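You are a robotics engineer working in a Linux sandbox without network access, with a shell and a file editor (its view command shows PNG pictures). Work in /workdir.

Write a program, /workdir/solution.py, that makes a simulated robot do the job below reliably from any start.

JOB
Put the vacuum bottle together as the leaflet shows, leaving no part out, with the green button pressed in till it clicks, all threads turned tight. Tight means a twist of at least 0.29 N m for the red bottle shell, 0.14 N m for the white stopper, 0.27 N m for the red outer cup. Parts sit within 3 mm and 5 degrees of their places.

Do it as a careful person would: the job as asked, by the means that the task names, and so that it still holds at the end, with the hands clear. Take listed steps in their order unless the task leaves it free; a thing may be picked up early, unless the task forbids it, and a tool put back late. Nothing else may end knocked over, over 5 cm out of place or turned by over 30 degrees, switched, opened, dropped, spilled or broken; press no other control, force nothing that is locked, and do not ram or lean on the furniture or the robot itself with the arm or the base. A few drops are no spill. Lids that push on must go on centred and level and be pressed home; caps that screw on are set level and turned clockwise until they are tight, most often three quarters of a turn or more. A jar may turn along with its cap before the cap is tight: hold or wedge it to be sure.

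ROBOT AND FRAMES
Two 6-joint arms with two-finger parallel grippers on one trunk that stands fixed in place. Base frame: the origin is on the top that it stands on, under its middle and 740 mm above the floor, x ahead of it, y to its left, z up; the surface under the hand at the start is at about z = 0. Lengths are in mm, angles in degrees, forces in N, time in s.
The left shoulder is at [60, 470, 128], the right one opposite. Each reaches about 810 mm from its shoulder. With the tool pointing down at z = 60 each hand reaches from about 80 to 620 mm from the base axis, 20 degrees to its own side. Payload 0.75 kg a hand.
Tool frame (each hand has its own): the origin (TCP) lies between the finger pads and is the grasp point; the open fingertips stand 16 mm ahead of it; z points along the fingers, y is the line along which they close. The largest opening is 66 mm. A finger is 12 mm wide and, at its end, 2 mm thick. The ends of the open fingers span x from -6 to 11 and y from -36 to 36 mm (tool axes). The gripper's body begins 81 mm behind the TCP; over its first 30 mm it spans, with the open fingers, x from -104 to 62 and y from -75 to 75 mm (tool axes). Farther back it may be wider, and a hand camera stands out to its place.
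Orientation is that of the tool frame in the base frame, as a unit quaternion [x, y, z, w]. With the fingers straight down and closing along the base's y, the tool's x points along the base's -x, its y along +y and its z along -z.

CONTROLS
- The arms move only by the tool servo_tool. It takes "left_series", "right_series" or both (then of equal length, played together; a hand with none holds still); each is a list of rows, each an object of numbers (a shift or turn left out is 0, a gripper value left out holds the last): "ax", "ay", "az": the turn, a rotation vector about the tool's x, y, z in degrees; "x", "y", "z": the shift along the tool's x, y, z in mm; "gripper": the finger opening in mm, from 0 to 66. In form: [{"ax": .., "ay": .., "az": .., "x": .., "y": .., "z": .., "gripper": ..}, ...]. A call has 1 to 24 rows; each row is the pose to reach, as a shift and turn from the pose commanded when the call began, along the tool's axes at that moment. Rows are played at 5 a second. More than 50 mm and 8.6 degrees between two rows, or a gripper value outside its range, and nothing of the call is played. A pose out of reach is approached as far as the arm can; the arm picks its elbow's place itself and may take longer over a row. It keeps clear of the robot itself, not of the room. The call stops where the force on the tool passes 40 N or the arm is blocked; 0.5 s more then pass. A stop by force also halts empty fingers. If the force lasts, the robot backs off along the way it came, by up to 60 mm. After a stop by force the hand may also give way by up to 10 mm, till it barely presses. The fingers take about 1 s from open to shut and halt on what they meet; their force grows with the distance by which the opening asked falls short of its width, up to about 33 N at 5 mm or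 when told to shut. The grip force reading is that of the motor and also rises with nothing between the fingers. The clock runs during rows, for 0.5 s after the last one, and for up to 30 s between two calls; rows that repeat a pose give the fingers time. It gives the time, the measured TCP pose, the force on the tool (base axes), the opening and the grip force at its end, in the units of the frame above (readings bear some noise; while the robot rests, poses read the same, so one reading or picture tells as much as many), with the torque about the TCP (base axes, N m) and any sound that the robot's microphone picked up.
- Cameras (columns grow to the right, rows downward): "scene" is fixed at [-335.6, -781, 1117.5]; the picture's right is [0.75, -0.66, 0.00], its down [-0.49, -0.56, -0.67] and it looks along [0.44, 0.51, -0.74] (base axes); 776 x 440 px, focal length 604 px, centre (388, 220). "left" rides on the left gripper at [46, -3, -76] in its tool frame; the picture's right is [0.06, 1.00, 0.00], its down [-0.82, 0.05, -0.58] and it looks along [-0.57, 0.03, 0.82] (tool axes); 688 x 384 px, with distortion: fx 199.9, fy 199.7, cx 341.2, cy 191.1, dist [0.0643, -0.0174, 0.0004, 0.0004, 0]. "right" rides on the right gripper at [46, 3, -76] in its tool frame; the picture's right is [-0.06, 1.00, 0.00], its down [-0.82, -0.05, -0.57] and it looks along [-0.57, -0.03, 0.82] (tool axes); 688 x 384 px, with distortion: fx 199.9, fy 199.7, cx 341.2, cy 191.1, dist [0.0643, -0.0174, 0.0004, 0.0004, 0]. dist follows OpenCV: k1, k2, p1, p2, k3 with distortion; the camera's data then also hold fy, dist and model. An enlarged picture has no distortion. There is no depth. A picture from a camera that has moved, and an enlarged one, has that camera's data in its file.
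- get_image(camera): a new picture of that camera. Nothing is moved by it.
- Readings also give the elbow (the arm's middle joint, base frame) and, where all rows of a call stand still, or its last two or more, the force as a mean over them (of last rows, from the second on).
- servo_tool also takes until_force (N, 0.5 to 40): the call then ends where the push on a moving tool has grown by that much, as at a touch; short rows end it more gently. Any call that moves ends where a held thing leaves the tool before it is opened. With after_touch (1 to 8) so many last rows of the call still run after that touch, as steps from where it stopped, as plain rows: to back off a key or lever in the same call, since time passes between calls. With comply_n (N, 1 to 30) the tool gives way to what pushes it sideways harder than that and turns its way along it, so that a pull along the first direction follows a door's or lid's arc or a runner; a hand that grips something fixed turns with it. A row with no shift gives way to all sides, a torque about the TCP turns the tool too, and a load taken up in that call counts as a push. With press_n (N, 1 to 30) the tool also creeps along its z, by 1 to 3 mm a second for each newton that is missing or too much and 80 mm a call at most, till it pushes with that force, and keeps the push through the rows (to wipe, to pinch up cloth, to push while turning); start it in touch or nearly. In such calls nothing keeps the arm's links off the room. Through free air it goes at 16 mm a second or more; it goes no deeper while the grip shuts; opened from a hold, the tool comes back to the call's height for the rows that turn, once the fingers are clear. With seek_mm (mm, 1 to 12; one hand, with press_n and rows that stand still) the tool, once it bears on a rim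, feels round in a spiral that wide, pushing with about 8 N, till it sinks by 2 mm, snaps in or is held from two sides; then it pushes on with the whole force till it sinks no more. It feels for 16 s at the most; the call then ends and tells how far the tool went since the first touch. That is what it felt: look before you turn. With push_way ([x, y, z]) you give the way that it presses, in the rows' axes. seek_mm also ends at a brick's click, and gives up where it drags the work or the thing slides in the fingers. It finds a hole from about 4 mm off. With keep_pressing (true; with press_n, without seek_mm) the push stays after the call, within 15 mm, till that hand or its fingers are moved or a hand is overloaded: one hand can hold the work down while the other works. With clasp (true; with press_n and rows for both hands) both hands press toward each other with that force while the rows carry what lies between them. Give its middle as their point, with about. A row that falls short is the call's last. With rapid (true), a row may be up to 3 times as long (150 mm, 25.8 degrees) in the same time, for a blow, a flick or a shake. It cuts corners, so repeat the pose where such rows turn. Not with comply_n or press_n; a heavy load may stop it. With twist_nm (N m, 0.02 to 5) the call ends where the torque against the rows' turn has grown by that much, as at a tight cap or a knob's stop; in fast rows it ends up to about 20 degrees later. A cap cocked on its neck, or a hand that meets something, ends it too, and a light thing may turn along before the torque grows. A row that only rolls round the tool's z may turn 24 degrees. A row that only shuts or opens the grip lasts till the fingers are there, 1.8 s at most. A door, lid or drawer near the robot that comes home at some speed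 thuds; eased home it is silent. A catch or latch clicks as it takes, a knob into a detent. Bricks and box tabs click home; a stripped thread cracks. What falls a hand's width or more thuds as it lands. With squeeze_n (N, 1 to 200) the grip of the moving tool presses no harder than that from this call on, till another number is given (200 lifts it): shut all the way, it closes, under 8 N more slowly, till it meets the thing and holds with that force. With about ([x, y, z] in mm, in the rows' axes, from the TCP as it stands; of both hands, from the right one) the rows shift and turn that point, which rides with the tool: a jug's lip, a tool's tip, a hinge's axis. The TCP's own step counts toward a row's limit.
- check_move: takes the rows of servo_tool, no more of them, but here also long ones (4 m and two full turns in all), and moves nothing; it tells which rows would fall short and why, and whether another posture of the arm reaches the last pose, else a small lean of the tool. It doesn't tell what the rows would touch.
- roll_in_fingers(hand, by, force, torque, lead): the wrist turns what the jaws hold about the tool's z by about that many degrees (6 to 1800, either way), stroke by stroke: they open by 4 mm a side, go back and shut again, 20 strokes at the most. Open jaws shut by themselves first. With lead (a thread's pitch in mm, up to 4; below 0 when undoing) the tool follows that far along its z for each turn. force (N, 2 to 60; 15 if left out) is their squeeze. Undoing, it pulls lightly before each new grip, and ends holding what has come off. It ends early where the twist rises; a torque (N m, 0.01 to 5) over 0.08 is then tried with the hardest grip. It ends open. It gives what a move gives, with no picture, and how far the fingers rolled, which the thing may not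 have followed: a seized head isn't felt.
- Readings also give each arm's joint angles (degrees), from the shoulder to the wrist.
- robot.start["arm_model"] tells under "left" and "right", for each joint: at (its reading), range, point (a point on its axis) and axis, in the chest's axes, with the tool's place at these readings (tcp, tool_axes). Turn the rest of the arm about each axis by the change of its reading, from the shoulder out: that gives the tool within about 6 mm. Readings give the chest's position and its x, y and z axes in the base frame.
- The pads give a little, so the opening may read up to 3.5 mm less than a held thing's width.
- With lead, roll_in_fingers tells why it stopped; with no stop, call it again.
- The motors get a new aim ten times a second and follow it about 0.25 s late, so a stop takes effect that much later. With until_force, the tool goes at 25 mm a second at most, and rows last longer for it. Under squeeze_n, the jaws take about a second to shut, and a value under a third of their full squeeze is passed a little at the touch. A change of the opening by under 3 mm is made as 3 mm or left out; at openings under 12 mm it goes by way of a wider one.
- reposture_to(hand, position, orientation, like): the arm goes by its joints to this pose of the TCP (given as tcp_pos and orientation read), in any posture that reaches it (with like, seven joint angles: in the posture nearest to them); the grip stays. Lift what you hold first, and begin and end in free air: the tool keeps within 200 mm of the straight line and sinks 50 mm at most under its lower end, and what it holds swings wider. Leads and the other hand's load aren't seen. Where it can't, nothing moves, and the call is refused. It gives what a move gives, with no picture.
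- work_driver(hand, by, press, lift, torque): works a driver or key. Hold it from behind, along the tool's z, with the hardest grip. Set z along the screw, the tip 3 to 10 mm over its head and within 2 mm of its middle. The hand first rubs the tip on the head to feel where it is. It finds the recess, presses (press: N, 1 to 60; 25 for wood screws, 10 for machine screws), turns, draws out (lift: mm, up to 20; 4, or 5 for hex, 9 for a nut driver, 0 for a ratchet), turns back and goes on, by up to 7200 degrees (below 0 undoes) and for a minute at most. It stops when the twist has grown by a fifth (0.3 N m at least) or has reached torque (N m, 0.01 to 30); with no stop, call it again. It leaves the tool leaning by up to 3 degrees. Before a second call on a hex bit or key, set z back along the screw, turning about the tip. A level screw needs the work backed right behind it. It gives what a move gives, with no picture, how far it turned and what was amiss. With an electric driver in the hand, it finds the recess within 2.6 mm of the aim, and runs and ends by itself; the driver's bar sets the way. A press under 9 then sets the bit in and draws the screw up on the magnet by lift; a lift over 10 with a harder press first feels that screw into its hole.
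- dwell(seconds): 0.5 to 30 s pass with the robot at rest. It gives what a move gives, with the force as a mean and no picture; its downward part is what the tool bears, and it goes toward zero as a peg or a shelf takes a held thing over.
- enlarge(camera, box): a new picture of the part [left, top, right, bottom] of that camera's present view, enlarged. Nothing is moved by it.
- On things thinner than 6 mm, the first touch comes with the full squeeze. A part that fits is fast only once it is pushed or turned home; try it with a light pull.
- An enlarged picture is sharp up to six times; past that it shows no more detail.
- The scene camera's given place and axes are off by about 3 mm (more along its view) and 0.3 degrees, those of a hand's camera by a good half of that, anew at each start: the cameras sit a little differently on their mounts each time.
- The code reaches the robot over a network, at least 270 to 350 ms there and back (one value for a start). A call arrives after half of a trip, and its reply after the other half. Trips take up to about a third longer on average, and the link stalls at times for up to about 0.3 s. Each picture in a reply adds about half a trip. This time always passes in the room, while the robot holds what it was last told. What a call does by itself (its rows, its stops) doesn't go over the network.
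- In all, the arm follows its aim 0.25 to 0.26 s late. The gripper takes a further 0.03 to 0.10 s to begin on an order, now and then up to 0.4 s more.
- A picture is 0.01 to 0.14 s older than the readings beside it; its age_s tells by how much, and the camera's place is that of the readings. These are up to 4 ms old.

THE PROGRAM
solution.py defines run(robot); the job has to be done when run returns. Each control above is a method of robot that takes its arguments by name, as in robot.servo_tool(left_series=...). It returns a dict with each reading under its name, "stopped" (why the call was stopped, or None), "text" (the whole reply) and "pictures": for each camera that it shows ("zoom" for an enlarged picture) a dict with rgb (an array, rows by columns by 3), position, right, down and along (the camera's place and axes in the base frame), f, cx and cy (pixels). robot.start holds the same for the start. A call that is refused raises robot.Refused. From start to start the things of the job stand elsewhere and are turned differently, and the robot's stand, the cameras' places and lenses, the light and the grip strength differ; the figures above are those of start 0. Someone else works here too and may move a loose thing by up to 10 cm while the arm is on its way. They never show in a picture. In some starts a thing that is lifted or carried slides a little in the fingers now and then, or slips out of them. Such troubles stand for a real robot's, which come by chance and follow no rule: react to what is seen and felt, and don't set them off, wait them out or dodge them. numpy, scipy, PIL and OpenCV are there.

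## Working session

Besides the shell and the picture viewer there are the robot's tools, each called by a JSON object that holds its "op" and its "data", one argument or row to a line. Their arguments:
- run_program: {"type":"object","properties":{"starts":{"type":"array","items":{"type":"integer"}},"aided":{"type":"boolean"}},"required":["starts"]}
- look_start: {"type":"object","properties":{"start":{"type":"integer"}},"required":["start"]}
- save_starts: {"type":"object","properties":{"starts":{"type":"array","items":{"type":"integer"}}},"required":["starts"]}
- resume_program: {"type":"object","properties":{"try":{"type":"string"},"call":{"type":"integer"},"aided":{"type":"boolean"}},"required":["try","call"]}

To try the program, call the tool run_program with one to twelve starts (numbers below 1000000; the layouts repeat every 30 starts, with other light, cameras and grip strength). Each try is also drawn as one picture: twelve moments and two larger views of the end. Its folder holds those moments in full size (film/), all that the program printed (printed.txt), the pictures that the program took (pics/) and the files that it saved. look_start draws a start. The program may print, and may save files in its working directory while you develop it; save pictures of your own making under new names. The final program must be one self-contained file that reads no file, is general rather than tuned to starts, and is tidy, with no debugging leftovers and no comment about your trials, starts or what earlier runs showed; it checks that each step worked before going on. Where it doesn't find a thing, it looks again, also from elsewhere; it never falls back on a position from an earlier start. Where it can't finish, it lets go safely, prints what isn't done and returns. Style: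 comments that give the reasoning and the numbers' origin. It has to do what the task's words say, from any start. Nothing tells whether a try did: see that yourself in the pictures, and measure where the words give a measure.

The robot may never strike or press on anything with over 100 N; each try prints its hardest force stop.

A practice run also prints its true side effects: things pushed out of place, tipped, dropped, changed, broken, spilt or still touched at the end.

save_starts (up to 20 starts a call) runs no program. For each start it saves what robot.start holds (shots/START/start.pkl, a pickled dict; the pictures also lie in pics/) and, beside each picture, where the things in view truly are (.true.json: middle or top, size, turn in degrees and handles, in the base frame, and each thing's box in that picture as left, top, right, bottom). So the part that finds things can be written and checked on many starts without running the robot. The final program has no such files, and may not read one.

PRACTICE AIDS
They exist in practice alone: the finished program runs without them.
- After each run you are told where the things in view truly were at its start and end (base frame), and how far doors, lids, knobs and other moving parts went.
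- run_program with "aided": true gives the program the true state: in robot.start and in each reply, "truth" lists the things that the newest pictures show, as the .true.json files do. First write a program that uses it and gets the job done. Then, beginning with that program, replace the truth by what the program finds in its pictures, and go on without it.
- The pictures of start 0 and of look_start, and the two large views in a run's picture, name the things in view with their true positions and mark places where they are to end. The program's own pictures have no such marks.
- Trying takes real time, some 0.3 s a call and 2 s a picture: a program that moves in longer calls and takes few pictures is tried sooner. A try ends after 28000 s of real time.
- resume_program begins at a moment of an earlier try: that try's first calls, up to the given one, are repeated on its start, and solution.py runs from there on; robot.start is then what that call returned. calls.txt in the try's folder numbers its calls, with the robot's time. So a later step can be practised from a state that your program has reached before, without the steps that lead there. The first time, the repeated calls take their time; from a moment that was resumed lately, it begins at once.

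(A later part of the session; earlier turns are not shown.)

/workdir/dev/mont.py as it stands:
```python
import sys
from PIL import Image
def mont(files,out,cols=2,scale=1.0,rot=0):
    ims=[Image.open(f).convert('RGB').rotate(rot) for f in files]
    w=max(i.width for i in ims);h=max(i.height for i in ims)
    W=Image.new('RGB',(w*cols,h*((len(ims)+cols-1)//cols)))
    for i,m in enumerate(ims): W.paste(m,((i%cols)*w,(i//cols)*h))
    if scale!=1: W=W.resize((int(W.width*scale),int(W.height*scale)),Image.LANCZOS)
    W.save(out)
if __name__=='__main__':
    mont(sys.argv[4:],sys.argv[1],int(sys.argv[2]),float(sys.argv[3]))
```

```bash
cd /workdir; dev/S 47_2029 | grep -n -A14 "STEP stopper 1" | cut -c1-160; dev/S 47_2029 | grep -E "stopper" | cut -c1-160
```

```text
123:[574 1015s] STEP stopper 1 
124-[577 1015s] PLAN stopper 1.73 left
125-[592 1042s] SETBACK stopper the fingers did not get round it
126-[595 1052s] STEP stopper 2 
127-[597 1052s] FOUND stopper scene camera 0.87 207.10
128-[599 1052s] PLAN stopper 1.74 left
129-[613 1078s] SETBACK stopper the fingers did not get round it
130-[616 1088s] STEP stopper 3 
131-[618 1088s] FOUND stopper scene camera 0.87 206.29
132-[620 1088s] PLAN stopper 1.74 left
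133-[635 1115s] SETBACK stopper the fingers did not get round it
134-[638 1124s] STEP stopper 4 
135-[640 1124s] FOUND stopper scene camera 0.87 206.91
136-[642 1124s] PLAN stopper 1.74 left
137-[657 1153s] GRIP stopper 39.00 22.00
[20 11s] FOUND stopper scene camera 0.87 207.25
[574 1015s] STEP stopper 1 
[577 1015s] PLAN stopper 1.73 left
[592 1042s] SETBACK stopper the fingers did not get round it
[595 1052s] STEP stopper 2 
[597 1052s] FOUND stopper scene camera 0.87 207.10
[599 1052s] PLAN stopper 1.74 left
[613 1078s] SETBACK stopper the fingers did not get round it
[616 1088s] STEP stopper 3 
[618 1088s] FOUND stopper scene camera 0.87 206.29
[620 1088s] PLAN stopper 1.74 left
[635 1115s] SETBACK stopper the fingers did not get round it
[638 1124s] STEP stopper 4 
[640 1124s] FOUND stopper scene camera 0.87 206.91
[642 1124s] PLAN stopper 1.74 left
[657 1153s] GRIP stopper 39.00 22.00
[659 1155s] HOVER stopper 0.07 6.00
[663 1165s] PECK stopper 18 [0. 0. 0.]
[680 1190s] DOWN? stopper [2.52 6.58 0.2 ]
[691 1211s] ON SEAT? stopper 2.26 7.04 0.04
[691 1211s] SCREW stopper right -15 0.07
[708 1244s] GRIP stopper 38.60 19.70
[731 1293s] GRIP stopper 39.00 19.90
[755 1343s] GRIP stopper 37.80 23.30
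[767 1366s] SEATED? stopper [0.81 0.02 0.16]
```

```bash
cd /workdir && for r in 47_2023 47_2027; do echo == $r; dev/S $r | grep -E "cushion" | cut -c1-160; done; for r in 47_2024 47_2033; do echo == $r; dev/S $r | grep -E "stopper" | cut -c1-160; done; echo; dev/S 47_2031 | grep -E " ring" | cut -c1-160
```

```text
== 47_2023
[1 0s] STEP cushion 1 
[6 12s] FOUND cushion scene camera 1.20 96.40
[35 63s] PLAN cushion 0.88 right
[46 83s] GRIP cushion 53.80 6.80
[48 86s] HOVER cushion 0.43 0.00
[53 96s] PECK cushion 12 [0. 0. 0.]
[64 111s] DOWN? cushion [1.71 1.78 5.49]
[76 133s] ON SEAT? cushion 0.73 4.15 7.42
[76 133s] STEP cushion 2 
[76 133s] ON SEAT? cushion 0.73 4.15 7.42
[81 141s] ON SEAT? cushion 0.75 4.17 7.38
[81 141s] PLAN cushion 1.33 right
[92 164s] GRIP cushion 48.00 25.50
[92 164s] SETBACK cushion the fingers did not close on it
[98 176s] STEP cushion 3 
[102 176s] ON STACK? cushion 1.28
[107 188s] ON SEAT? cushion 1.59 0.95 0.36
[107 188s] ON SEAT? cushion 1.59 0.95 0.36
[107 188s] SEATED? cushion [1.59 0.95 0.36]
== 47_2027
[1 0s] STEP cushion 1 
[6 12s] FOUND cushion scene camera 1.15 95.96
[23 12s] PLAN cushion 2.21 right
[27 54s] GONE cushion cushion 1.00 -0.89
[28 54s] FOUND cushion right camera 0.95 75.93
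[29 54s] SETBACK cushion it lies otherwise than was thought
[32 68s] STEP cushion 2 
[35 68s] PLAN cushion 2.12 left
[44 87s] GRIP cushion 50.00 6.70
[44 87s] SETBACK cushion the fingers did not close on it
[49 99s] STEP cushion 3 
[50 99s] FOUND cushion scene camera 1.21 98.41
[53 99s] PLAN cushion 1.97 left
[62 119s] GRIP cushion 54.20 9.00
[64 122s] HOLD cushion False 54.20 [1. 0.76]
[64 122s] HOVER cushion 0.15 0.00
[68 129s] PECK cushion 12 [0. 0. 0.]
[92 162s] HOLD cushion False 54.60 [0.96 0.84]
[92 162s] DOWN? cushion [ 0.86 -2.23 0.34]
[104 186s] ON SEAT? cushion 0.86 4.41 7.57
[104 186s] STEP cushion 4 
[104 186s] ON SEAT? cushion 0.86 4.41 7.57
[109 196s] ON SEAT? cushion 0.53 4.20 7.45
[109 196s] PLAN cushion 0.26 right
[121 217s] GRIP cushion 53.90 5.40
[123 219s] HOVER cushion 0.13 0.00
[126 225s] PECK cushion 12 [0. 0. 0.]
[137 240s] DOWN? cushion [ 0.49 -1.02 1.77]
[144 254s] ON SEAT? cushion 1.19 0.27 0.62
[144 254s] SEATED? cushion [1.19 0.27 0.62]
== 47_2024
[19 13s] FOUND stopper scene camera 0.77 28.21
[714 1241s] STEP stopper 1 
[721 1251s] PLAN stopper 7.55 left
[727 1262s] SETBACK stopper it is no longer where it was
[730 1273s] STEP stopper 2 
[733 1273s] FOUND stopper scene camera 1.12 64.11
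[734 1273s] PLAN stopper 1.73 left
[743 1291s] GRIP stopper 38.60 27.20
[745 1294s] HOVER stopper 0.66 6.00
[749 1304s] PECK stopper 18 [0. 0. 0.]
[768 1331s] DOWN? stopper [0.62 6.31 0.3 ]
[774 1343s] ON SEAT? stopper 0.94 6.55 0.48
[774 1343s] SCREW stopper right -15 0.07
[793 1380s] GRIP stopper 38.60 29.50
[820 1434s] GRIP stopper 38.00 27.20
[845 1485s] GRIP stopper 38.90 28.50
[858 1509s] SEATED? stopper [ 0.38 -0.36 0.16]
== 47_2033
[7 14s] FOUND stopper scene camera 0.98 45.53
[456 795s] STEP stopper 1 
[459 795s] PLAN stopper 1.69 left
[462 802s] GONE stopper stopper 1.00 -0.84
[464 802s] SETBACK stopper it is no longer where it was
[466 811s] STEP stopper 2 
[467 811s] FOUND stopper scene camera 0.73 14.30
[468 811s] FOUND stopper scene camera 0.96 111.89
[470 811s] PLAN stopper 2.54 left
[481 831s] GRIP stopper 39.00 25.80
[483 833s] HOVER stopper 0.61 6.00
[487 846s] PECK stopper 18 [0. 0. 0.]
[511 878s] DOWN? stopper [1.43 6.99 0.77]
[517 889s] ON SEAT? stopper 0.75 6.27 0.63
[517 889s] SCREW stopper right -15 0.07
[533 924s] GRIP stopper 38.80 27.40
[556 971s] GRIP stopper 38.00 27.30
[583 1023s] GRIP stopper 39.00 26.30
[594 1046s] SEATED? stopper [0.06 0.45 0.18]

[7 16s] FOUND ring scene camera 0.77 60.86
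[401 746s] STEP ring 1 
[406 755s] PLAN ring 5.20 left
[410 762s] FOUND ring left camera 0.95 206.06
[410 762s] SETBACK ring the hand cannot reach that far
[412 770s] STEP ring 2 
[415 770s] PLAN ring 2.72 left
[427 792s] GRIP ring 31.50 23.40
[429 794s] HOVER ring 1.47 2.00
[434 810s] PECK ring 37 [0. 0. 0.]
[439 819s] PECK ring 25 [0. 0. 0.]
[447 829s] DOWN? ring [0.76 1.27 0.75]
[454 844s] ON SEAT? ring 1.04 0.13 0.72
[454 844s] SEATED? ring [1.04 0.13 0.72]
```

```bash
cd /workdir && V=3 dev/L 47_2029 577 593 | grep -vE "^\S+ \S+ +[+-] (board|foot|shell|bumper|ring|liner|gasket|cushion|strainer|inner|outer|button)" | cut -c1-210; cat src/60_motion.py
```

```text
[577 1015s] LOOK scene camera f928
[577 1015s]       + stopper    q0.76 vis1.00 n118 sur0.1 jump [ 0.  0. -0.] [0.1 0.1 0.1] err[ 2.2 -1.  -0.5] tilt 0.5/0
[577 1015s] PLAN stopper 1.73 left
[578 1023s]   . servo l 13 tcp [234.2 333.2 154.9] lag [-0.26 -0.07 -0.16 -0.44  0.18  0.68] F [0.6, 0.4, 1.8] M [0.09, 0.02, 0.06] w 56.20 0.10  stops so far: 3
[579 1026s]   . servo l 12 tcp [182.1 253.   62.8] lag [-0.46 -0.07 -0.28 -0.05  0.31  0.08] F [0.1, 0.2, 1.2] M [0.02, 0.03, -0.04] w 56.20 0.10  stops so far: 3
[580 1027s]   . repos l 0 tcp [181.9 253.1  62.7] lag [-0.   -0.56 -0.44 -0.07  0.08 -0.  ] F [0.2, -0.3, -0.2] M [0.0, 0.05, 0.03] w 56.20 0.00  stops so far: 3
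[581 1027s] LOOK left camera f190
[581 1027s]       + left       q0.86 vis1.00 n139 sur0.2 jump [ 0.  0. -0.] [-0. -0.  0.] 
[581 1027s]       + stopper    q0.68 vis1.00 n132 sur0.9 jump [ 1.4  0.2 -1.3] [-0.4 -0.4  0.2] err[ 2.2 -1.  -0.5] tilt 0.4/0
[581 1027s]       joints [ 0.34  0.03 -0.08 -0.85 -0.88  4.89 -0.11  0.03  0.14 -0.02  0.05  0.01]
[582 1027s] LOOK left camera f680
[582 1027s]       + left       q0.59 vis0.46 n80 sur0.5 jump [ 0.  -0.2  0.5] [-0. -0.  0.] 
[582 1027s]       + stopper    q0.64 vis1.00 n459 sur0.7 jump [-0.  -0.1  0.3] [-0.8  3.2 -1.6] err[ 2.2 -1.  -0.5] tilt 0.3/0
[582 1027s]       joints [ 0.34  0.02 -0.08 -0.84 -0.89  4.89 -0.15 -0.03  0.14  0.04  0.03  0.  ]
[583 1031s]   . servo l 2 tcp [177.3 250.9  53. ] lag [-0.27 -0.05 -0.13 -0.48  0.08  0.32] F [-0.9, -0.7, 1.3] M [0.01, -0.03, -0.01] w 56.20 0.10  stops so far: 3
[584 1031s] LOOK left camera f406
[584 1031s]       + left       q0.87 vis0.83 n146 sur0.3 jump [-0.  -0.1  0.3] [-0.1 -0.   0. ] 
[584 1031s]       + stopper    q0.69 vis1.00 n291 sur0.6 jump [ 0.2 -0.1 -0.2] [-0.6  1.3 -0.7] err[ 2.2 -1.  -0.5] tilt 0.2/0
[584 1031s]       joints [ 0.34  0.01 -0.07 -0.84 -0.89  4.89 -0.2  -0.06  0.14  0.04  0.03  0.  ]
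[585 1033s]   . servo l 2 tcp [176.8 249.9  53.5] lag [-0.   -0.53 -0.37 -0.26  0.04  0.11] F [0.6, -1.0, -1.0] M [-0.02, 0.01, 0.02] w 56.20 0.10  stops so far: 3
[586 1035s]   . servo l 6 tcp [165.3 241.2  26.8] lag [-0.84  0.48 -0.09 -0.13 -0.29 -0.01] F [0.9, 5.0, 13.0] M [-0.19, -0.18, 0.07] w 55.40 0.00  stops so far: 3
[587 1035s] LOOK left camera f404
[587 1035s]       + left       q0.92 vis0.90 n158 sur0.2 jump [-0.  -0.1  0.2] [-0. -0. -0.] 
[587 1035s]       + stopper    q0.67 vis1.00 n351 sur0.6 jump [ 0.5 -0.1  0. ] [-0.4  0.8 -0.4] err[ 2.2 -1.  -0.5] tilt 0.2/0
[587 1035s]       joints [ 0.33  0.01 -0.06 -0.83 -0.9   4.89 -0.17 -0.11  0.16  0.09  0.06  0.  ]
[588 1037s]   . servo l 2 tcp [164.7 240.   26.7] lag [-0.57  0.8  -0.26 -0.1  -0.21  0.34] F [0.8, 6.7, 15.5] M [-0.23, -0.32, 0.21] w 55.40 0.00  stops so far: 3
[589 1038s]   . servo l 2 tcp [165.2 239.7  26.6] lag [-0.45  1.1  -0.11 -0.06 -0.26  0.5 ] F [0.2, 8.8, 20.5] M [-0.34, -0.38, 0.27] w 54.60 0.00  stops so far: 3
[590 1040s]   . servo l 2 tcp [165.1 239.6  26.7] lag [-0.96  0.61 -0.16  0.34 -0.37 -0.33] F [0.8, 6.0, 18.3] M [-0.35, -0.23, 0.09] w 55.00 0.10  stops so far: 3
[591 1041s]   . servo l 2 tcp [165.4 239.3  26.8] lag [-0.71  1.04  0.   -0.02 -0.14  0.24] F [1.4, 8.4, 21.0] M [-0.33, -0.39, 0.28] w 55.00 0.00  stops so far: 3
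[592 1042s]   . servo l 2 tcp [165.6 239.1  26.9] lag [-0.74  1.1  -0.03  0.04 -0.19  0.  ] F [1.5, 8.4, 20.1] M [-0.3, -0.42, 0.24] w 55.00 0.00  stops so far: 3
[592 1042s] SETBACK stopper the fingers did not get round it
[593 1044s]   . servo l 5 tcp [181.5 250.2  61.8] lag [ 0.58 -0.87 -0.93 -0.    0.26 -0.28] F [-1.0, -1.6, -1.4] M [0.0, -0.07, 0.0] w 56.20 0.00  stops so far: 3
# ---------------------------------------------------------------------------------------------
# Moving the arms. Goals are true poses; the believed joint errors and the friction are made up for.

class Arms:
    # Each joint is a spring with friction: it sags under a part of the hand's weight, and it only
    # moves once its command leads it by some play, which grows with that weight's lever.
    STIFFNESS = np.array([200, 240, 190, 95, 95, 12]) * 1e3  # N mm per radian
    SAGGING_WEIGHT = np.array([0, 10, 6, 5, 5, 0])  # N
    RUBBING_WEIGHT = np.array([0, 6.5, 5.7, 3, 3, 0])  # N
    IDLE_PLAY = np.array([0.25, 0.02, 0.02, 0.11, 0.11, 0.21]) * DEG
    ROW_SHIFT, ROW_TURN, ROWS = 36, 7 * DEG, 24  # within what servo_tool allows

    def __init__(self, robot, belief):
        self.robot, self.belief = robot, belief
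        self.reply = robot.start
        self.aim = dict(belief.joints)  # the last command
        self.adrift = set(SIDES)  # the arms whose last command is known to half a degree only
        self.bias = {side: np.zeros(6) for side in SIDES}  # the sag beyond what is foreseen
        self.sounds = []

    def call(self, control, **arguments):
        try:
            reply = getattr(self.robot, control)(**arguments)
        except self.robot.Refused as refusal:
            self.adrift.update(SIDES)
            raise Setback(f'the robot refused: {refusal}') from refusal
        if control != 'enlarge':
            self.reply = reply
            self.belief.read(reply)
            self.sounds.append(str(reply.get('heard')))
        return reply

    def anchor(self, side):
        """Rows count from the last command, which is unknown at first and after a stop, and drifts by some
        millimetres over a long way. This gives an absolute one, under which the arm stays where it is."""
        self.aim[side] = self.belief.joints[side] + self.friction(side, self.belief.joints[side])[0]
        pose = tool_pose(side, self.aim[side])
        vector = cv2.Rodrigues(pose[:3, :3])[0].ravel()
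        quaternion = np.r_[unit(vector) * np.sin(length(vector) / 2), np.cos(length(vector) / 2)]
        try:
            self.call('reposture_to', hand=side, position=pose[:3, 3].tolist(), orientation=quaternion.tolist(),
                      like=self.reply[side + '_joint angles'])
        except Setback:
            return  # the bias takes up the difference
        self.adrift.discard(side)
        self.bias[side] = np.zeros(6)

    def friction(self, side, joints):
        """The middle and the half width of the range in which a command may lead the joints at rest."""
        lever = joint_twists(side, joints, carry(tool_pose(side, joints), -120 * EZ))[2] / self.STIFFNESS
        return lever * self.SAGGING_WEIGHT, self.IDLE_PLAY + abs(lever) * self.RUBBING_WEIGHT

    def between(self, side, start, end, pace=1.0):
        """Evenly spaced joint angles after start and up to end, close enough to be rows."""
        for count in itertools.count(1):
            steps = np.linspace(start, end, count + 1)
            poses = [tool_pose(side, joints) for joints in steps]
            twists = np.array([twist_between(a, b) for a, b in zip(poses, poses[1:])])
            if (length(twists[:, :3]).max() <= pace * self.ROW_SHIFT and abs(end - start).max() <= count * 10 * DEG
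                    and length(twists[:, 3:]).max() <= pace * self.ROW_TURN):
                return list(steps[1:])

    def send(self, side, aims, opening=None, **options):
        """Commands joint angles, one row each. Returns whether the robot stopped short."""
        aims = [step for a, b in zip([self.aim[side]] + aims, aims) for step in self.between(side, a, b, 1.15)]
        size = -(-len(aims) // -(-len(aims) // (self.ROWS - 3)))
        for first in range(0, len(aims), size):
            back = inverse(tool_pose(side, self.aim[side]))
            rows = []
            for self.aim[side] in aims[first:first + size]:
                twist = twist_between(np.eye(4), back @ tool_pose(side, self.aim[side])) / np.repeat([1, DEG], 3)
                rows.append(dict(zip(('x', 'y', 'z', 'ax', 'ay', 'az'), twist.tolist())))
                if opening is not None:
                    rows[-1]['gripper'] = float(opening)
            reply = self.call('servo_tool', **{side + '_series': rows}, **options)
            if reply['stopped'] or 'out of reach' in reply['text']:
                self.aim[side] = self.belief.joints[side]  # as the robot does after a stop
                self.adrift.add(side)
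                return True
        return False

    def follow(self, side, path, push=0, learn=True, **options):
        """Takes an arm through true joint angles, with a downward push in N at each of them."""
        error, last = self.belief.joint_error(side), self.belief.joints[side]
        start, lead, aims = last, np.zeros(6), []
        for joints, force in zip(path, np.broadcast_to(push, len(path))):
            goal = joints - error
            moving = abs(goal - last) > 0.1 * DEG
            lead, last = np.where(moving, np.sign(goal - last), lead), np.where(moving, goal, last)
            give = -force * joint_twists(side, joints, carry(tool_pose(side, joints), PAD))[2] / self.STIFFNESS
            lead = np.where(abs(give) > 0.1 * DEG, np.sign(give), lead)
            sag, play = self.friction(side, joints)
            aims.append(goal + sag + self.bias[side] + lead * play + give)
        stopped = self.send(side, aims + aims[-1:], **options)
        if learn and not stopped:  # what is left of a short move in free air shows an unforeseen sag
            miss = goal - self.belief.joints[side]
            telling = (lead != 0) & (abs(goal - start).max() < 12 * DEG)
            share = np.where(abs(miss) > 0.3 * DEG, 0.6, 0.25)  # less than that is mostly scatter
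            self.bias[side] = np.clip(self.bias[side] + share * miss * telling, -0.9 * DEG, 0.9 * DEG)
        return stopped

    def travel(self, side, stations, pace=1.0, **options):
        if side in self.adrift:
            self.anchor(side)
        stations = [self.belief.true_joints(side)] + list(stations)
        path = [step for a, b in zip(stations, stations[1:]) if (a != b).any()
                for step in self.between(side, a, b, pace)]
        self.bias[side] = self.bias[side] / 2
        if self.follow(side, path or stations[-1:], **options):
            raise Setback('the arm was stopped on its way')

    def straight(self, side, goal, step=12, start=None):
        """The joint angles along a straight line of the fingertips."""
        start = self.belief.locate(side) if start is None else start
        twist = twist_between(start, goal, FINGERTIP)
        count = int(max(length(twist[:3]) / step, length(twist[3:]) / (4 * DEG))) + 1
        path = [joints_for(side, twisted(start, twist * (i + 1) / count, FINGERTIP)) for i in range(count)]
        if min(map(leeway, path)) < -5 * DEG:
            raise Setback('the hand cannot reach that far')
        return path

    def line(self, side, goal, step=12, **options):
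        if self.follow(side, self.straight(side, goal, step), **options):
            raise Setback('the hand was stopped')

    def settle(self, side, goal, point=FINGERTIP, tolerance=0.8, slack=1.5):
        """Brings a point of the hand to its goal in free air, to within a tolerance sideways and a
        slack in height. The big joints stick and slip by a millimetre's worth, so the last bit is
        left to the wrist."""
        for _ in range(5):
            joints, pose = self.belief.true_joints(side), self.belief.locate(side)
            miss = twist_between(pose, goal, point)
            if length(miss[:2]) < tolerance and abs(miss[2]) < slack and length(miss[3:]) < 1 * DEG:
                break
            change = joints_for(side, goal) - joints
            if abs(change).max() > 2 * DEG:
                self.line(side, goal, 6)
                continue
            rows = joint_twists(side, joints, carry(pose, point))
            rows, miss = (a / np.array([[0.3, 0.3, slack / 2, 0.5 * DEG, 0.5 * DEG, 1 * DEG]]).T
                          for a in (rows, miss[:, None]))
            options = []  # as few joints as will do: each that moves may miss by a tenth of a degree
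            for used in itertools.product((0, 1), repeat=6):
                change = np.linalg.lstsq(rows * used, miss, rcond=None)[0]
                if (abs(change[:, 0]) > 0.1 * DEG).sum() == sum(used):
                    scatter = ((rows * used * 0.13 * DEG) ** 2).sum()
                    options.append((((rows @ change - miss) ** 2).sum() + scatter, change[:, 0]))
            change = min(options, key=lambda option: option[0])[1]
            if not change.any():
                break
            self.follow(side, [joints + change])

    def grip(self, side, goal):
        """Moves the fingers alone and slowly, since a quick grip would shoot a round part out of them.
        The gripper makes no step under 3 mm as asked, and needs two more rows to arrive."""
        goal = np.clip(goal, 0, FULL_OPENING)
        for _ in range(2):
            start = self.belief.opening[side]
            widths = np.linspace(start, goal, int(abs(goal - start) / 3.2) + 1)[1:]
            if not len(widths):
                break
            rows = [{'gripper': float(width)} for width in (*widths, goal, goal)]
            if not self.call('servo_tool', **{side + '_series': rows})['stopped']:
                break
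            self.aim[side] = self.belief.joints[side]
            self.adrift.add(side)
        return self.belief.opening[side]

    def twist(self, side):
        """The torque in N m against a clockwise turn of the hand."""
        return -tool_pose(side, self.belief.joints[side])[:3, 2] @ self.reply[side + '_wrist_torque']
```

```bash
cd /workdir && ls runs/047_start2029 | head -20; ls runs/047_start2029 | grep -E "v58[0-9]|v65[0-9]"; V=1 dev/L 47_2029 642 658 | cut -c1-200; cat src/65_plan.py
```

```text
calls.txt
ck_bumper1.pkl
ck_button1.pkl
ck_cushion1.pkl
ck_gasket1.pkl
ck_inner1.pkl
ck_liner1.pkl
ck_outer1.pkl
ck_ring1.pkl
ck_shell1.pkl
ck_stopper1.pkl
ck_stopper2.pkl
ck_stopper3.pkl
ck_stopper4.pkl
ck_strainer1.pkl
data.pkl
film
film.png
log.txt
pics
v581.jpg
v582.jpg
v584.jpg
v587.jpg
v651.jpg
v659.jpg
[642 1124s] PLAN stopper 1.74 left
[643 1132s]   . servo l 13 tcp [229.1 339.4 155.9] lag [-0.54  0.35 -0.34 -0.52 -0.05  0.14] F [0.5, 0.4, 0.8] M [0.07, 0.01, 0.06] w 56.20 0.00  stops so far: 3
[644 1135s]   . servo l 12 tcp [175.9 259.6  64.1] lag [-0.41 -0.23 -0.27 -0.12  0.2   0.2 ] F [0.4, -0.7, 0.2] M [0.04, 0.02, -0.02] w 56.20 0.10  stops so far: 3
[645 1136s]   . repos l 0 tcp [175.8 259.6  64.1] lag [ 0.01 -0.54 -0.4  -0.08  0.05  0.  ] F [1.7, -0.3, -1.3] M [-0.01, -0.03, 0.04] w 56.20 0.00  stops so far: 3
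[648 1140s]   . servo l 2 tcp [175.  254.3  52.8] lag [-0.41 -0.25 -0.12 -0.16  0.17 -0.12] F [0.0, 0.7, 1.0] M [0.04, 0.03, -0.03] w 56.20 0.10  stops so far: 3
[650 1143s]   . servo l 6 tcp [164.5 240.8  26.5] lag [-0.55  0.23  0.02  0.03  0.06 -0.04] F [1.3, 3.8, 11.7] M [-0.11, -0.2, 0.09] w 55.40 0.00  stops so far: 3
[652 1145s]   . servo l 2 tcp [164.4 241.1  26.5] lag [-0.47  0.34 -0.19  0.27  0.1  -0.46] F [0.0, 6.1, 14.1] M [-0.21, -0.34, 0.15] w 55.40 0.10  stops so far: 3
[653 1146s]   . servo l 2 tcp [164.6 240.7  26.6] lag [-0.72  0.4  -0.09  0.34 -0.18 -1.07] F [0.0, 7.2, 17.0] M [-0.25, -0.44, 0.21] w 55.40 0.10  stops so far: 3
[654 1148s]   . servo l 2 tcp [164.7 240.5  26.8] lag [-0.64  0.6  -0.18  0.33  0.1  -0.07] F [0.9, 8.3, 18.3] M [-0.22, -0.45, 0.26] w 55.40 0.10  stops so far: 3
[655 1149s]   . servo l 2 tcp [164.5 240.5  26.8] lag [-0.96  0.38 -0.21  0.53 -0.28 -0.47] F [0.9, 4.3, 15.0] M [-0.31, -0.34, 0.1] w 55.80 0.00  stops so far: 3
[656 1150s]   . servo l 2 tcp [164.9 240.4  26.9] lag [-0.77  0.76  0.01  0.13 -0.11  0.06] F [2.5, 6.5, 16.7] M [-0.25, -0.45, 0.26] w 55.40 0.20  stops so far: 3
[657 1153s]   . servo l 9 tcp [164.8 238.1  26.7] lag [-0.56  0.45  0.2   0.63 -0.01 -0.34] F [1.0, 0.0, 13.5] M [-0.15, -0.06, 0.02] w 39.00 22.00  stops so far: 3
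[657 1153s] GRIP stopper 39.00 22.00
[658 1155s]   . servo l 7 tcp [163.  239.4  62.5] lag [-0.16 -0.97 -0.88 -0.13  0.07 -0.61] F [-0.2, -0.2, -2.1] M [-0.04, -0.08, 0.0] w 39.00 22.70  stops so far: 3
# ---------------------------------------------------------------------------------------------
# Choosing grasps and ways.

class Grip:
    """Where the fingers close on a part: the width there, and the band of heights they may use.

    They close on the part's axis, or on an upright line at some offset from it.
    """

    def __init__(self, width, low, high, offset=(0, 0), dent=0, most_lean=90):
        self.width, self.low, self.high, self.offset = width, low, high, offset
        self.dent, self.most_lean = dent, most_lean
        self.opening = min(FULL_OPENING, width + (10 if 10 < width < 20 else 16))
        self.shut = width - (dent or 9)  # rubber is only dented, all else gets the full squeeze
        self.least = max(1, width - 5 - 0.6 * dent)  # the opening reads no less with the part in the fingers

    def pose(self, lean, reverse=False):
        """The hand in the part's frame, leaning about its closing line, as far down as the band allows."""
        # The more the fingers cross the axis, the farther they reach past it, where they are wider.
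        depth = 3 + np.clip(self.width / 2 - 5, 0, 8) * np.sin(lean) ** 2
        hand = turn(EY * (np.pi + lean)) @ turn(EZ * np.pi * reverse) @ shift((-PAD[0], 0, depth - FINGERTIP[2]))
        corners = np.array([(x + flare * back, 0, 16 - back) for x, flare in ((-1, -0.36), (8.1, 0.2))
                            for back in (0, depth)])
        heights = carry(hand, corners)[:, 2]
        if abs(lean) < 100 * DEG:
            height = min(self.low - heights.min(), self.high - 1)
        else:  # from the underside of a part that stands on its head
            height = max(self.high - 1.5 - heights.max(), self.low - 1)
        return shift((*self.offset, height)) @ hand


GRIPS = {
    'cushion': Grip(58, 14, 24, dent=5),
    'liner': Grip(32.8, 129.5, 143),
    'gasket': Grip(4.1, 5, 11, (0, 19), most_lean=30),
    'shell': Grip(49.8, 141, 160),
    'bumper': Grip(4, 20, 30, (0, 46), most_lean=60),
    'ring': Grip(34, 1.5, 7, (44, 0)),
    'strainer': Grip(32, 35.5, 43),
    'stopper': Grip(40, 6, 27),
    'button': Grip(18, 6.5, 13),
    'inner cup': Grip(48, 16, 42),
    'outer cup': Grip(59, 24, 62),
}
# The gasket only stays round if it is taken by its wall; where it does not lie flat, it is first taken across.
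ACROSS_GASKET = Grip(42, 3, 11, dent=8)
ALL_ROUND = np.arange(0, 360, 15) * DEG
FOLDED = [(-35, 120, 85), (-50, 125, 90), (-10, 100, 85)]  # shoulder, elbow, pitch: the fingers pass over all parts
BACK_OFF = 45  # the hand waits this far back from a grasp
GROUND = [(Shape(box((-900, 900), (-1200, 1200), (-50, 0)), step=900), np.eye(4))]


def leans(sizes):
    return list(dict.fromkeys(sign * size for size in sizes for sign in (1, -1)))


def pressing_pose(point, lean):
    """The hand in a part's frame with the lowest spot of its fingertips on a point."""
    return shift(point) @ turn(EY * (np.pi + lean)) @ shift(4.5 * np.sign(lean) * EX - FINGERTIP)


def strain(joints):
    """How awkward a posture is: a stretched elbow or wrist makes small moves coarse."""
    if leeway(joints) < 0:
        return np.inf
    return (3 * max(0, 1 - (joints[2] - LOWEST[2]) / (35 * DEG)) ** 2
            + 3 * max(0, 1 - leeway(joints) / (15 * DEG)) ** 2 + 0.2 * joints[3] ** 2 + 0.1 * joints[5] ** 2)


class Planner:
    def __init__(self, belief):
        self.belief = belief
        self.random = np.random.default_rng(0)

    def obstacles(self, side, without=(), with_other_arm=True):
        """All but the table, the board and the cloth."""
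        board = self.belief.locate('board')
        pieces = [(LEAFLET, board), (WALL, board), (MAST, np.eye(4))]
        pieces += self.belief.body_pieces(['board', *without])
        pieces += self.belief.robot_pieces(other(side))[:None if with_other_arm else 1]
        return pieces

    def floor(self):
        return GROUND + [(BOARD, self.belief.locate('board'))]

    def cloth(self, flattened=0):
        """It fills only a part of its outline, and the fingers may brush its hem."""
        return [(CLOTH, self.belief.locate('board') @ shift((0, -25, -flattened)))]

    def gap(self, side, joints, opening, pieces, load=None):
        """The least distance of an arm, and of the points it carries, from the pieces and its own pedestal."""
        arm = arm_pieces(side, joints, opening)
        points = skin_of(arm[1:])
        if load is not None:
            points = np.r_[points, carry(arm[2][1], load)]
        return min(clearance(np.r_[skin_of(arm[:1]), points], pieces),
                   clearance(points, [(PEDESTAL, shift(SHOULDER[side]))]))

    def station_cost(self, side, poses, opening, name, part_pose):
        """The cost of a hand's standing at a part (the first pose) and coming by the other poses."""
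        postures = [joints_for(side, pose) for pose in poses]
        hand = hand_pieces(poses[0], opening)
        if (clearance(skin_of(hand[1:]), self.floor()) < 0.3 or clearance(skin_of(hand[:1]), self.floor()) < 8
                or clearance(skin_of(hand[:1]), [(PARTS[name], part_pose)]) < 5):
            return np.inf
        on_stack = self.belief.stack()
        placing = length(part_pose[:2, 3] - self.belief.locate('foot')[:2, 3]) < 5
        pieces = self.obstacles(side, [name] + (on_stack if placing else []), False)
        gap = min(self.gap(side, joints, opening, pieces) for joints in postures)
        if placing:
            stack = [(PARTS[n], self.belief.locate(n)) for n in on_stack if n != name]
            if clearance(skin_of(hand[1:]), stack) < 0.3:
                return np.inf
            gap = min(gap, clearance(skin_of(hand[:1]), stack))
        # A part that lies on its side rolls off the table at the lightest touch.
        rolling = [(PARTS[n], self.belief.locate(n)) for n in PARTS
                   if n != name and self.belief.knows(n) and abs(self.belief.locate(n)[2, 2]) < 0.5]
        spare = min(self.gap(side, joints, opening, rolling) for joints in postures) if rolling else 70
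        cloth = self.gap(side, postures[0], opening, self.cloth())
        return np.inf if gap < 2 else 30 / min(gap, max(cloth, 6)) + max(0, 6 - cloth) / 5 + 150 / spare - 2.5

    def best_station(self, side, name, base, opening, part_pose, rise):
        """The cheapest way to turn a grasp about the axis of a part that is at part_pose and is
        lifted or lowered by rise: (cost, hand in the part's frame)."""
        options = []
        for azimuth in [0] if name == 'ring' else ALL_ROUND:
            pose = part_pose @ turn(EZ * azimuth) @ base
            poses = [pose, pose @ shift(-EZ * BACK_OFF), shift(EZ * rise) @ pose]
            postures = np.array([joints_for(side, p) for p in poses])
            if np.ptp(postures, axis=0).max() < 70 * DEG:
                # A closing line that is not level would put one finger under the part.
                options.append((max(map(strain, postures)) + 20 * pose[2, 1] ** 2, poses))
        best = (np.inf, None)
        for cost, poses in sorted(options, key=lambda option: option[0]):
            if cost >= best[0]:
                break
            # Fingertips that would touch the floor keep up to 3 mm higher.
            sunk = np.clip(0.8 - clearance(skin_of(hand_pieces(poses[0], opening)[1:]), self.floor()), 0, 3)
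            poses = [shift(EZ * sunk) @ pose for pose in poses]
            cost += 3 * sunk + self.station_cost(side, poses, opening, name, part_pose)
            if cost < best[0]:
                best = (cost, inverse(part_pose) @ poses[0])
        return best

    def stations(self, name, grip, pose, rise, letting_go=False):
        """best_station() as a function of the way to take a part: (side, lean, reverse)."""
        opening = grip.width + 6 if letting_go else grip.opening
        return functools.cache(lambda side, lean, reverse: self.best_station(
            side, name, grip.pose(lean * DEG, reverse), opening, pose, rise))

    @staticmethod
    def cheapest(grip, take, put, tilt):
        """The best way to take a part that rests at some tilt from one of two stations and put it at
        the other: (cost, side, grasp)."""
        best, inverted = (np.inf, None, None), tilt > 130 * DEG
        sizes = [] if inverted else list(range(0, grip.most_lean + 1, 15))
        # Near the table the hand can lean 50 degrees to the camera's side and 40 to the other: just a quarter turn.
        if tilt > 60 * DEG and not any(grip.offset):
            sizes += [130, 120, 150, 165, 180] if inverted else [105, 120, 130]
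        for lean, side, reverse in itertools.product(leans(sizes), SIDES, {False, any(grip.offset)}):
            cost = 0 if inverted else (lean / 30) ** 2
            for station in (take, put):
                if cost < best[0]:
                    cost += station(side, lean, reverse)[0]
            if cost < best[0]:
                best = (cost, side, take(side, lean, reverse)[1])
        return best

    def resting_places(self, name):
        """Free places on the board to set a part down and take it anew, for each way in which it can rest."""
        board, part = self.belief.locate('board'), PARTS[name]
        others = self.belief.body_pieces(['board', name]) + [(NESTS, board)]
        spots = carry(board, floor_grid((-140, -360), (100, 361), 40).reshape(-1, 3) + EZ * BOARD_TOP)
        room = np.minimum([clearance(spot + np.outer([5, 40], EZ), others) - part.radius for spot in spots], 45)
        wanted = (self.belief.centre(name) + 2 * self.belief.centre('foot')) / 3
        chosen = []
        for spot in spots[np.argsort(length(spots - wanted) - 5 * room)]:
            if len(chosen) < 6 and all(length(spot - taken) > 75 for taken in chosen):
                chosen.append(spot)
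        for group in rests(name):
            places = [shift(spot) @ pose for spot in chosen for pose in group[::2]]
            yield [place for place in places if clearance(carry(place, part.skin), others) > 12]

    def aside(self, side):
        """The resting posture in which an arm hides the least of the board from the scene camera."""
        into = inverse(self.belief.locate('scene camera'))
        spots = carry(into @ self.belief.locate('board'), floor_grid((-220, -450), (200, 451), 30).reshape(-1, 3))
        pieces, options = self.obstacles(side, with_other_arm=False), []
        for yaw, (shoulder, elbow, pitch) in itertools.product(
                (-5, 10, 25) if side == 'left' else (-30, -55, -80, -105, -130), FOLDED):
            joints = np.array([yaw, shoulder, elbow, 0, pitch, 0]) * DEG
            arm = [(shape, into @ pose) for shape, pose in arm_pieces(side, joints, FULL_OPENING)]
            if self.gap(side, joints, FULL_OPENING, pieces) > 35 and clearance(np.zeros((1, 3)), arm) > 60:
                options.append((1 - unhidden(spots, arm).mean() + 0.03 * abs(joints[0]), joints))
        return min(options, key=lambda option: option[0])[1]


class Route:
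    """Finds stations in joint space that lead an arm, with what it holds, from where it is to a goal."""

    LEVERS = np.array([550, 550, 450, 250, 300, 110])  # how far each joint moves the hand at the most

    def __init__(self, planner, side, goal, opening):
        self.belief, self.side, self.random = planner.belief, side, planner.random
        self.start, self.goal, self.held = self.belief.true_joints(side), goal, self.belief.held(side)
        self.load = carry(self.belief.relative(self.held, side), PARTS[self.held].skin[::3]) if self.held else None
        pieces = planner.obstacles(side, [self.held]) + planner.floor()
        for cloth in map(planner.cloth, range(0, 60, 10)):
            if all(planner.gap(side, joints, opening, cloth, self.load) > 3 for joints in (self.start, goal)):
                pieces += cloth
                break
        self.gap = functools.cache(lambda *joints: planner.gap(side, joints, opening, pieces, self.load))
        self.ends = [(carry(tool_pose(side, joints), FINGERTIP), self.gap(*joints)) for joints in (self.start, goal)]
        self.tightest = min(0, leeway(self.start), leeway(goal)) - DEG

    def steps(self, stations, size):
        return np.concatenate([np.linspace(a, b, int(abs(b - a) @ self.LEVERS / size) + 3)[1:]
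                               for a, b in zip(stations, stations[1:])])

    def free(self, stations, room):
        def roomy(joints):  # near the ends, a little less room than they have will do
            tip = carry(tool_pose(self.side, joints), FINGERTIP)
            needed = [min(gap - 1.5, 0.7 * gap) + max(room, 25) * length(tip - end) / 310 for end, gap in self.ends]
            return leeway(joints) > self.tightest and self.gap(*joints) > min(room, *needed)

        return all(map(roomy, self.random.permutation(self.steps(stations, 35))))

    def find(self, room):
        """The stations of a short way with some room to spare, or None."""
        def lifted(joints):
            radius, height = wrist_place(joints)
            return [joints] + [with_wrist_at(joints, r, level) for level in (200, 290, 370, 440) if level > height + 20
                               for r in {radius, np.clip(radius, 220, 300)}]

        # A missing part may stand anywhere, so then the ways that pass 60 mm over its height come first.
        missing = [part.height for name, part in PARTS.items() if not self.belief.knows(name)]
        safe = 150 + max(missing, default=-np.inf) + (PARTS[self.held].height if self.held else 0)

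        def cost(stations):
            too_low = any(wrist_place(joints)[1] < safe for joints in stations[1:-1])
            return abs(np.diff(stations, axis=0)).sum(0) @ self.LEVERS + 2000 * too_low

        tries = sorted(([self.start, a, b, self.goal] for a in lifted(self.start) for b in lifted(self.goal)), key=cost)
        for i in self.random.integers(len(tries), size=80):
            middle = (self.start + self.goal) / 2 + self.random.normal(size=6) * 25 * DEG
            middle = with_wrist_at(middle, *self.random.uniform((130, 250), (420, 440)))
            tries.append(tries[i][:2] + [middle] + tries[i][2:])
        careful = self.held and not missing
        for stations in sorted(tries, key=self.risk) if careful else tries:
            if self.free(stations, room):
                return (self.safer(stations) if careful else stations)[1:]
        return None

    def risk(self, stations):
        """The length of a way, which counts the more where the load is high up or near the board's edge:
        from there it would bounce off the table if it slipped."""
        steps, back = np.r_[stations[:1], self.steps(stations, 130)], inverse(self.belief.locate('board'))
        spots = np.array([carry(back @ tool_pose(self.side, joints), self.load.mean(0)) for joints in steps])
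        high = (spots[:, 2] - 150).clip(0) / 100
        outside = (abs(spots[:, :2]) - BOARD_HALF + 50).max(1).clip(0) / 50
        weights = 1 + high ** 2 + outside ** 2
        return length(np.diff(steps, axis=0) * self.LEVERS) @ (weights[1:] + weights[:-1]) / 2

    def safer(self, stations):
        """Moves the stations about at random, where that lessens the risk and leaves ample room."""
        stations = np.array(stations)
        for _ in range(150):
            i = self.random.integers(1, len(stations) - 1)
            old = stations[i - 1:i + 2]
            between = old[0] + self.random.uniform(0.2, 0.8) * (old[2] - old[0])
            new = old[1] + self.random.uniform(0, 1, 6) ** 3 * (between - old[1]) + self.random.normal(size=6) * 6 * DEG
            if self.risk([old[0], new, old[2]]) < 0.98 * self.risk(old) and self.free([old[0], new, old[2]], 45):
                stations[i] = new
        return list(stations)
```

```bash
cd /workdir && python3 dev/mont.py /tmp/m.png 2 1 runs/047_start2029/v581.jpg runs/047_start2029/v584.jpg runs/047_start2029/v587.jpg runs/047_start2029/v659.jpg; cat dev/lib.py | head -60
```

```text
import sys,glob,pickle,json,os
os.environ['OPENBLAS_NUM_THREADS']='1'
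from PIL import Image
src='\n\n'.join(open(f).read() for f in sorted(glob.glob('/workdir/src/*.py')))+'\n'+open('/workdir/dev/hooks.py').read()
open('/tmp/libsrc.py','w').write(src);exec(compile(src,'/tmp/libsrc.py','exec'))
Dev.f=sys.stdout;Dev.snap=False
def rundir(k):
    k=str(k);n,_,s=k.partition('_');return sorted(glob.glob(f'/workdir/runs/{int(n):03d}_start{s or "*"}'))[0]
def load_pic(d,n,kind='zoom'):
    calls=[x['n'] for x in pickle.load(open(d+'/data.pkl','rb')) if x['control']=='enlarge'];fs=sorted(glob.glob(d+'/pics/*_zoom.png'),key=lambda f:int(os.path.basename(f).split('_')[0]))
    f=fs[len(fs)-len(calls)+calls.index(n)];j=json.load(open(f[:-3]+'json'));j['rgb']=np.array(Image.open(f).convert('RGB'));return j
_B=None
def snapshot(k,n):
    global _B
    d=rundir(k);s=pickle.load(open(f'{d}/s{n:03d}.pkl','rb'))
    b=Belief(pickle.load(open('/workdir/shots/0/start.pkl','rb')) if _B is None else _B)
    if _B is None: _B=pickle.load(open('/workdir/shots/0/start.pkl','rb'))
    restore(b,s['state']);Dev.fresh=s['truth'];Dev.truth.update(s['truth'])
    return b,View(s['camera'],load_pic(d,n))
def crop(view,pieces,size=760,dots=True,gamma=.7):
    e=Edges(view,pieces,[]);lo,hi=e.pixels.min(0)-12,e.pixels.max(0)+12;c=(lo+hi)/2;s=size/(hi-lo).max();W=int(min(size,(hi-lo)[0]*s+20))
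    M=np.array([[s,0,W/2-s*c[0]],[0,s,size/2-s*c[1]]])
    im=cv2.warpAffine((255*(view.rgb/255.)**gamma).astype(np.uint8),M,(W,size),flags=cv2.INTER_CUBIC)
    if dots:
        for u in (e.pixels-c)*s+[W/2,size/2]: cv2.circle(im,tuple((u*16).astype(int)),14,(0,255,255),-1,cv2.LINE_AA,4)
    return im
def row(ims,out='/tmp/a.png'): cv2.imwrite(out,np.hstack(ims)[...,::-1])
```

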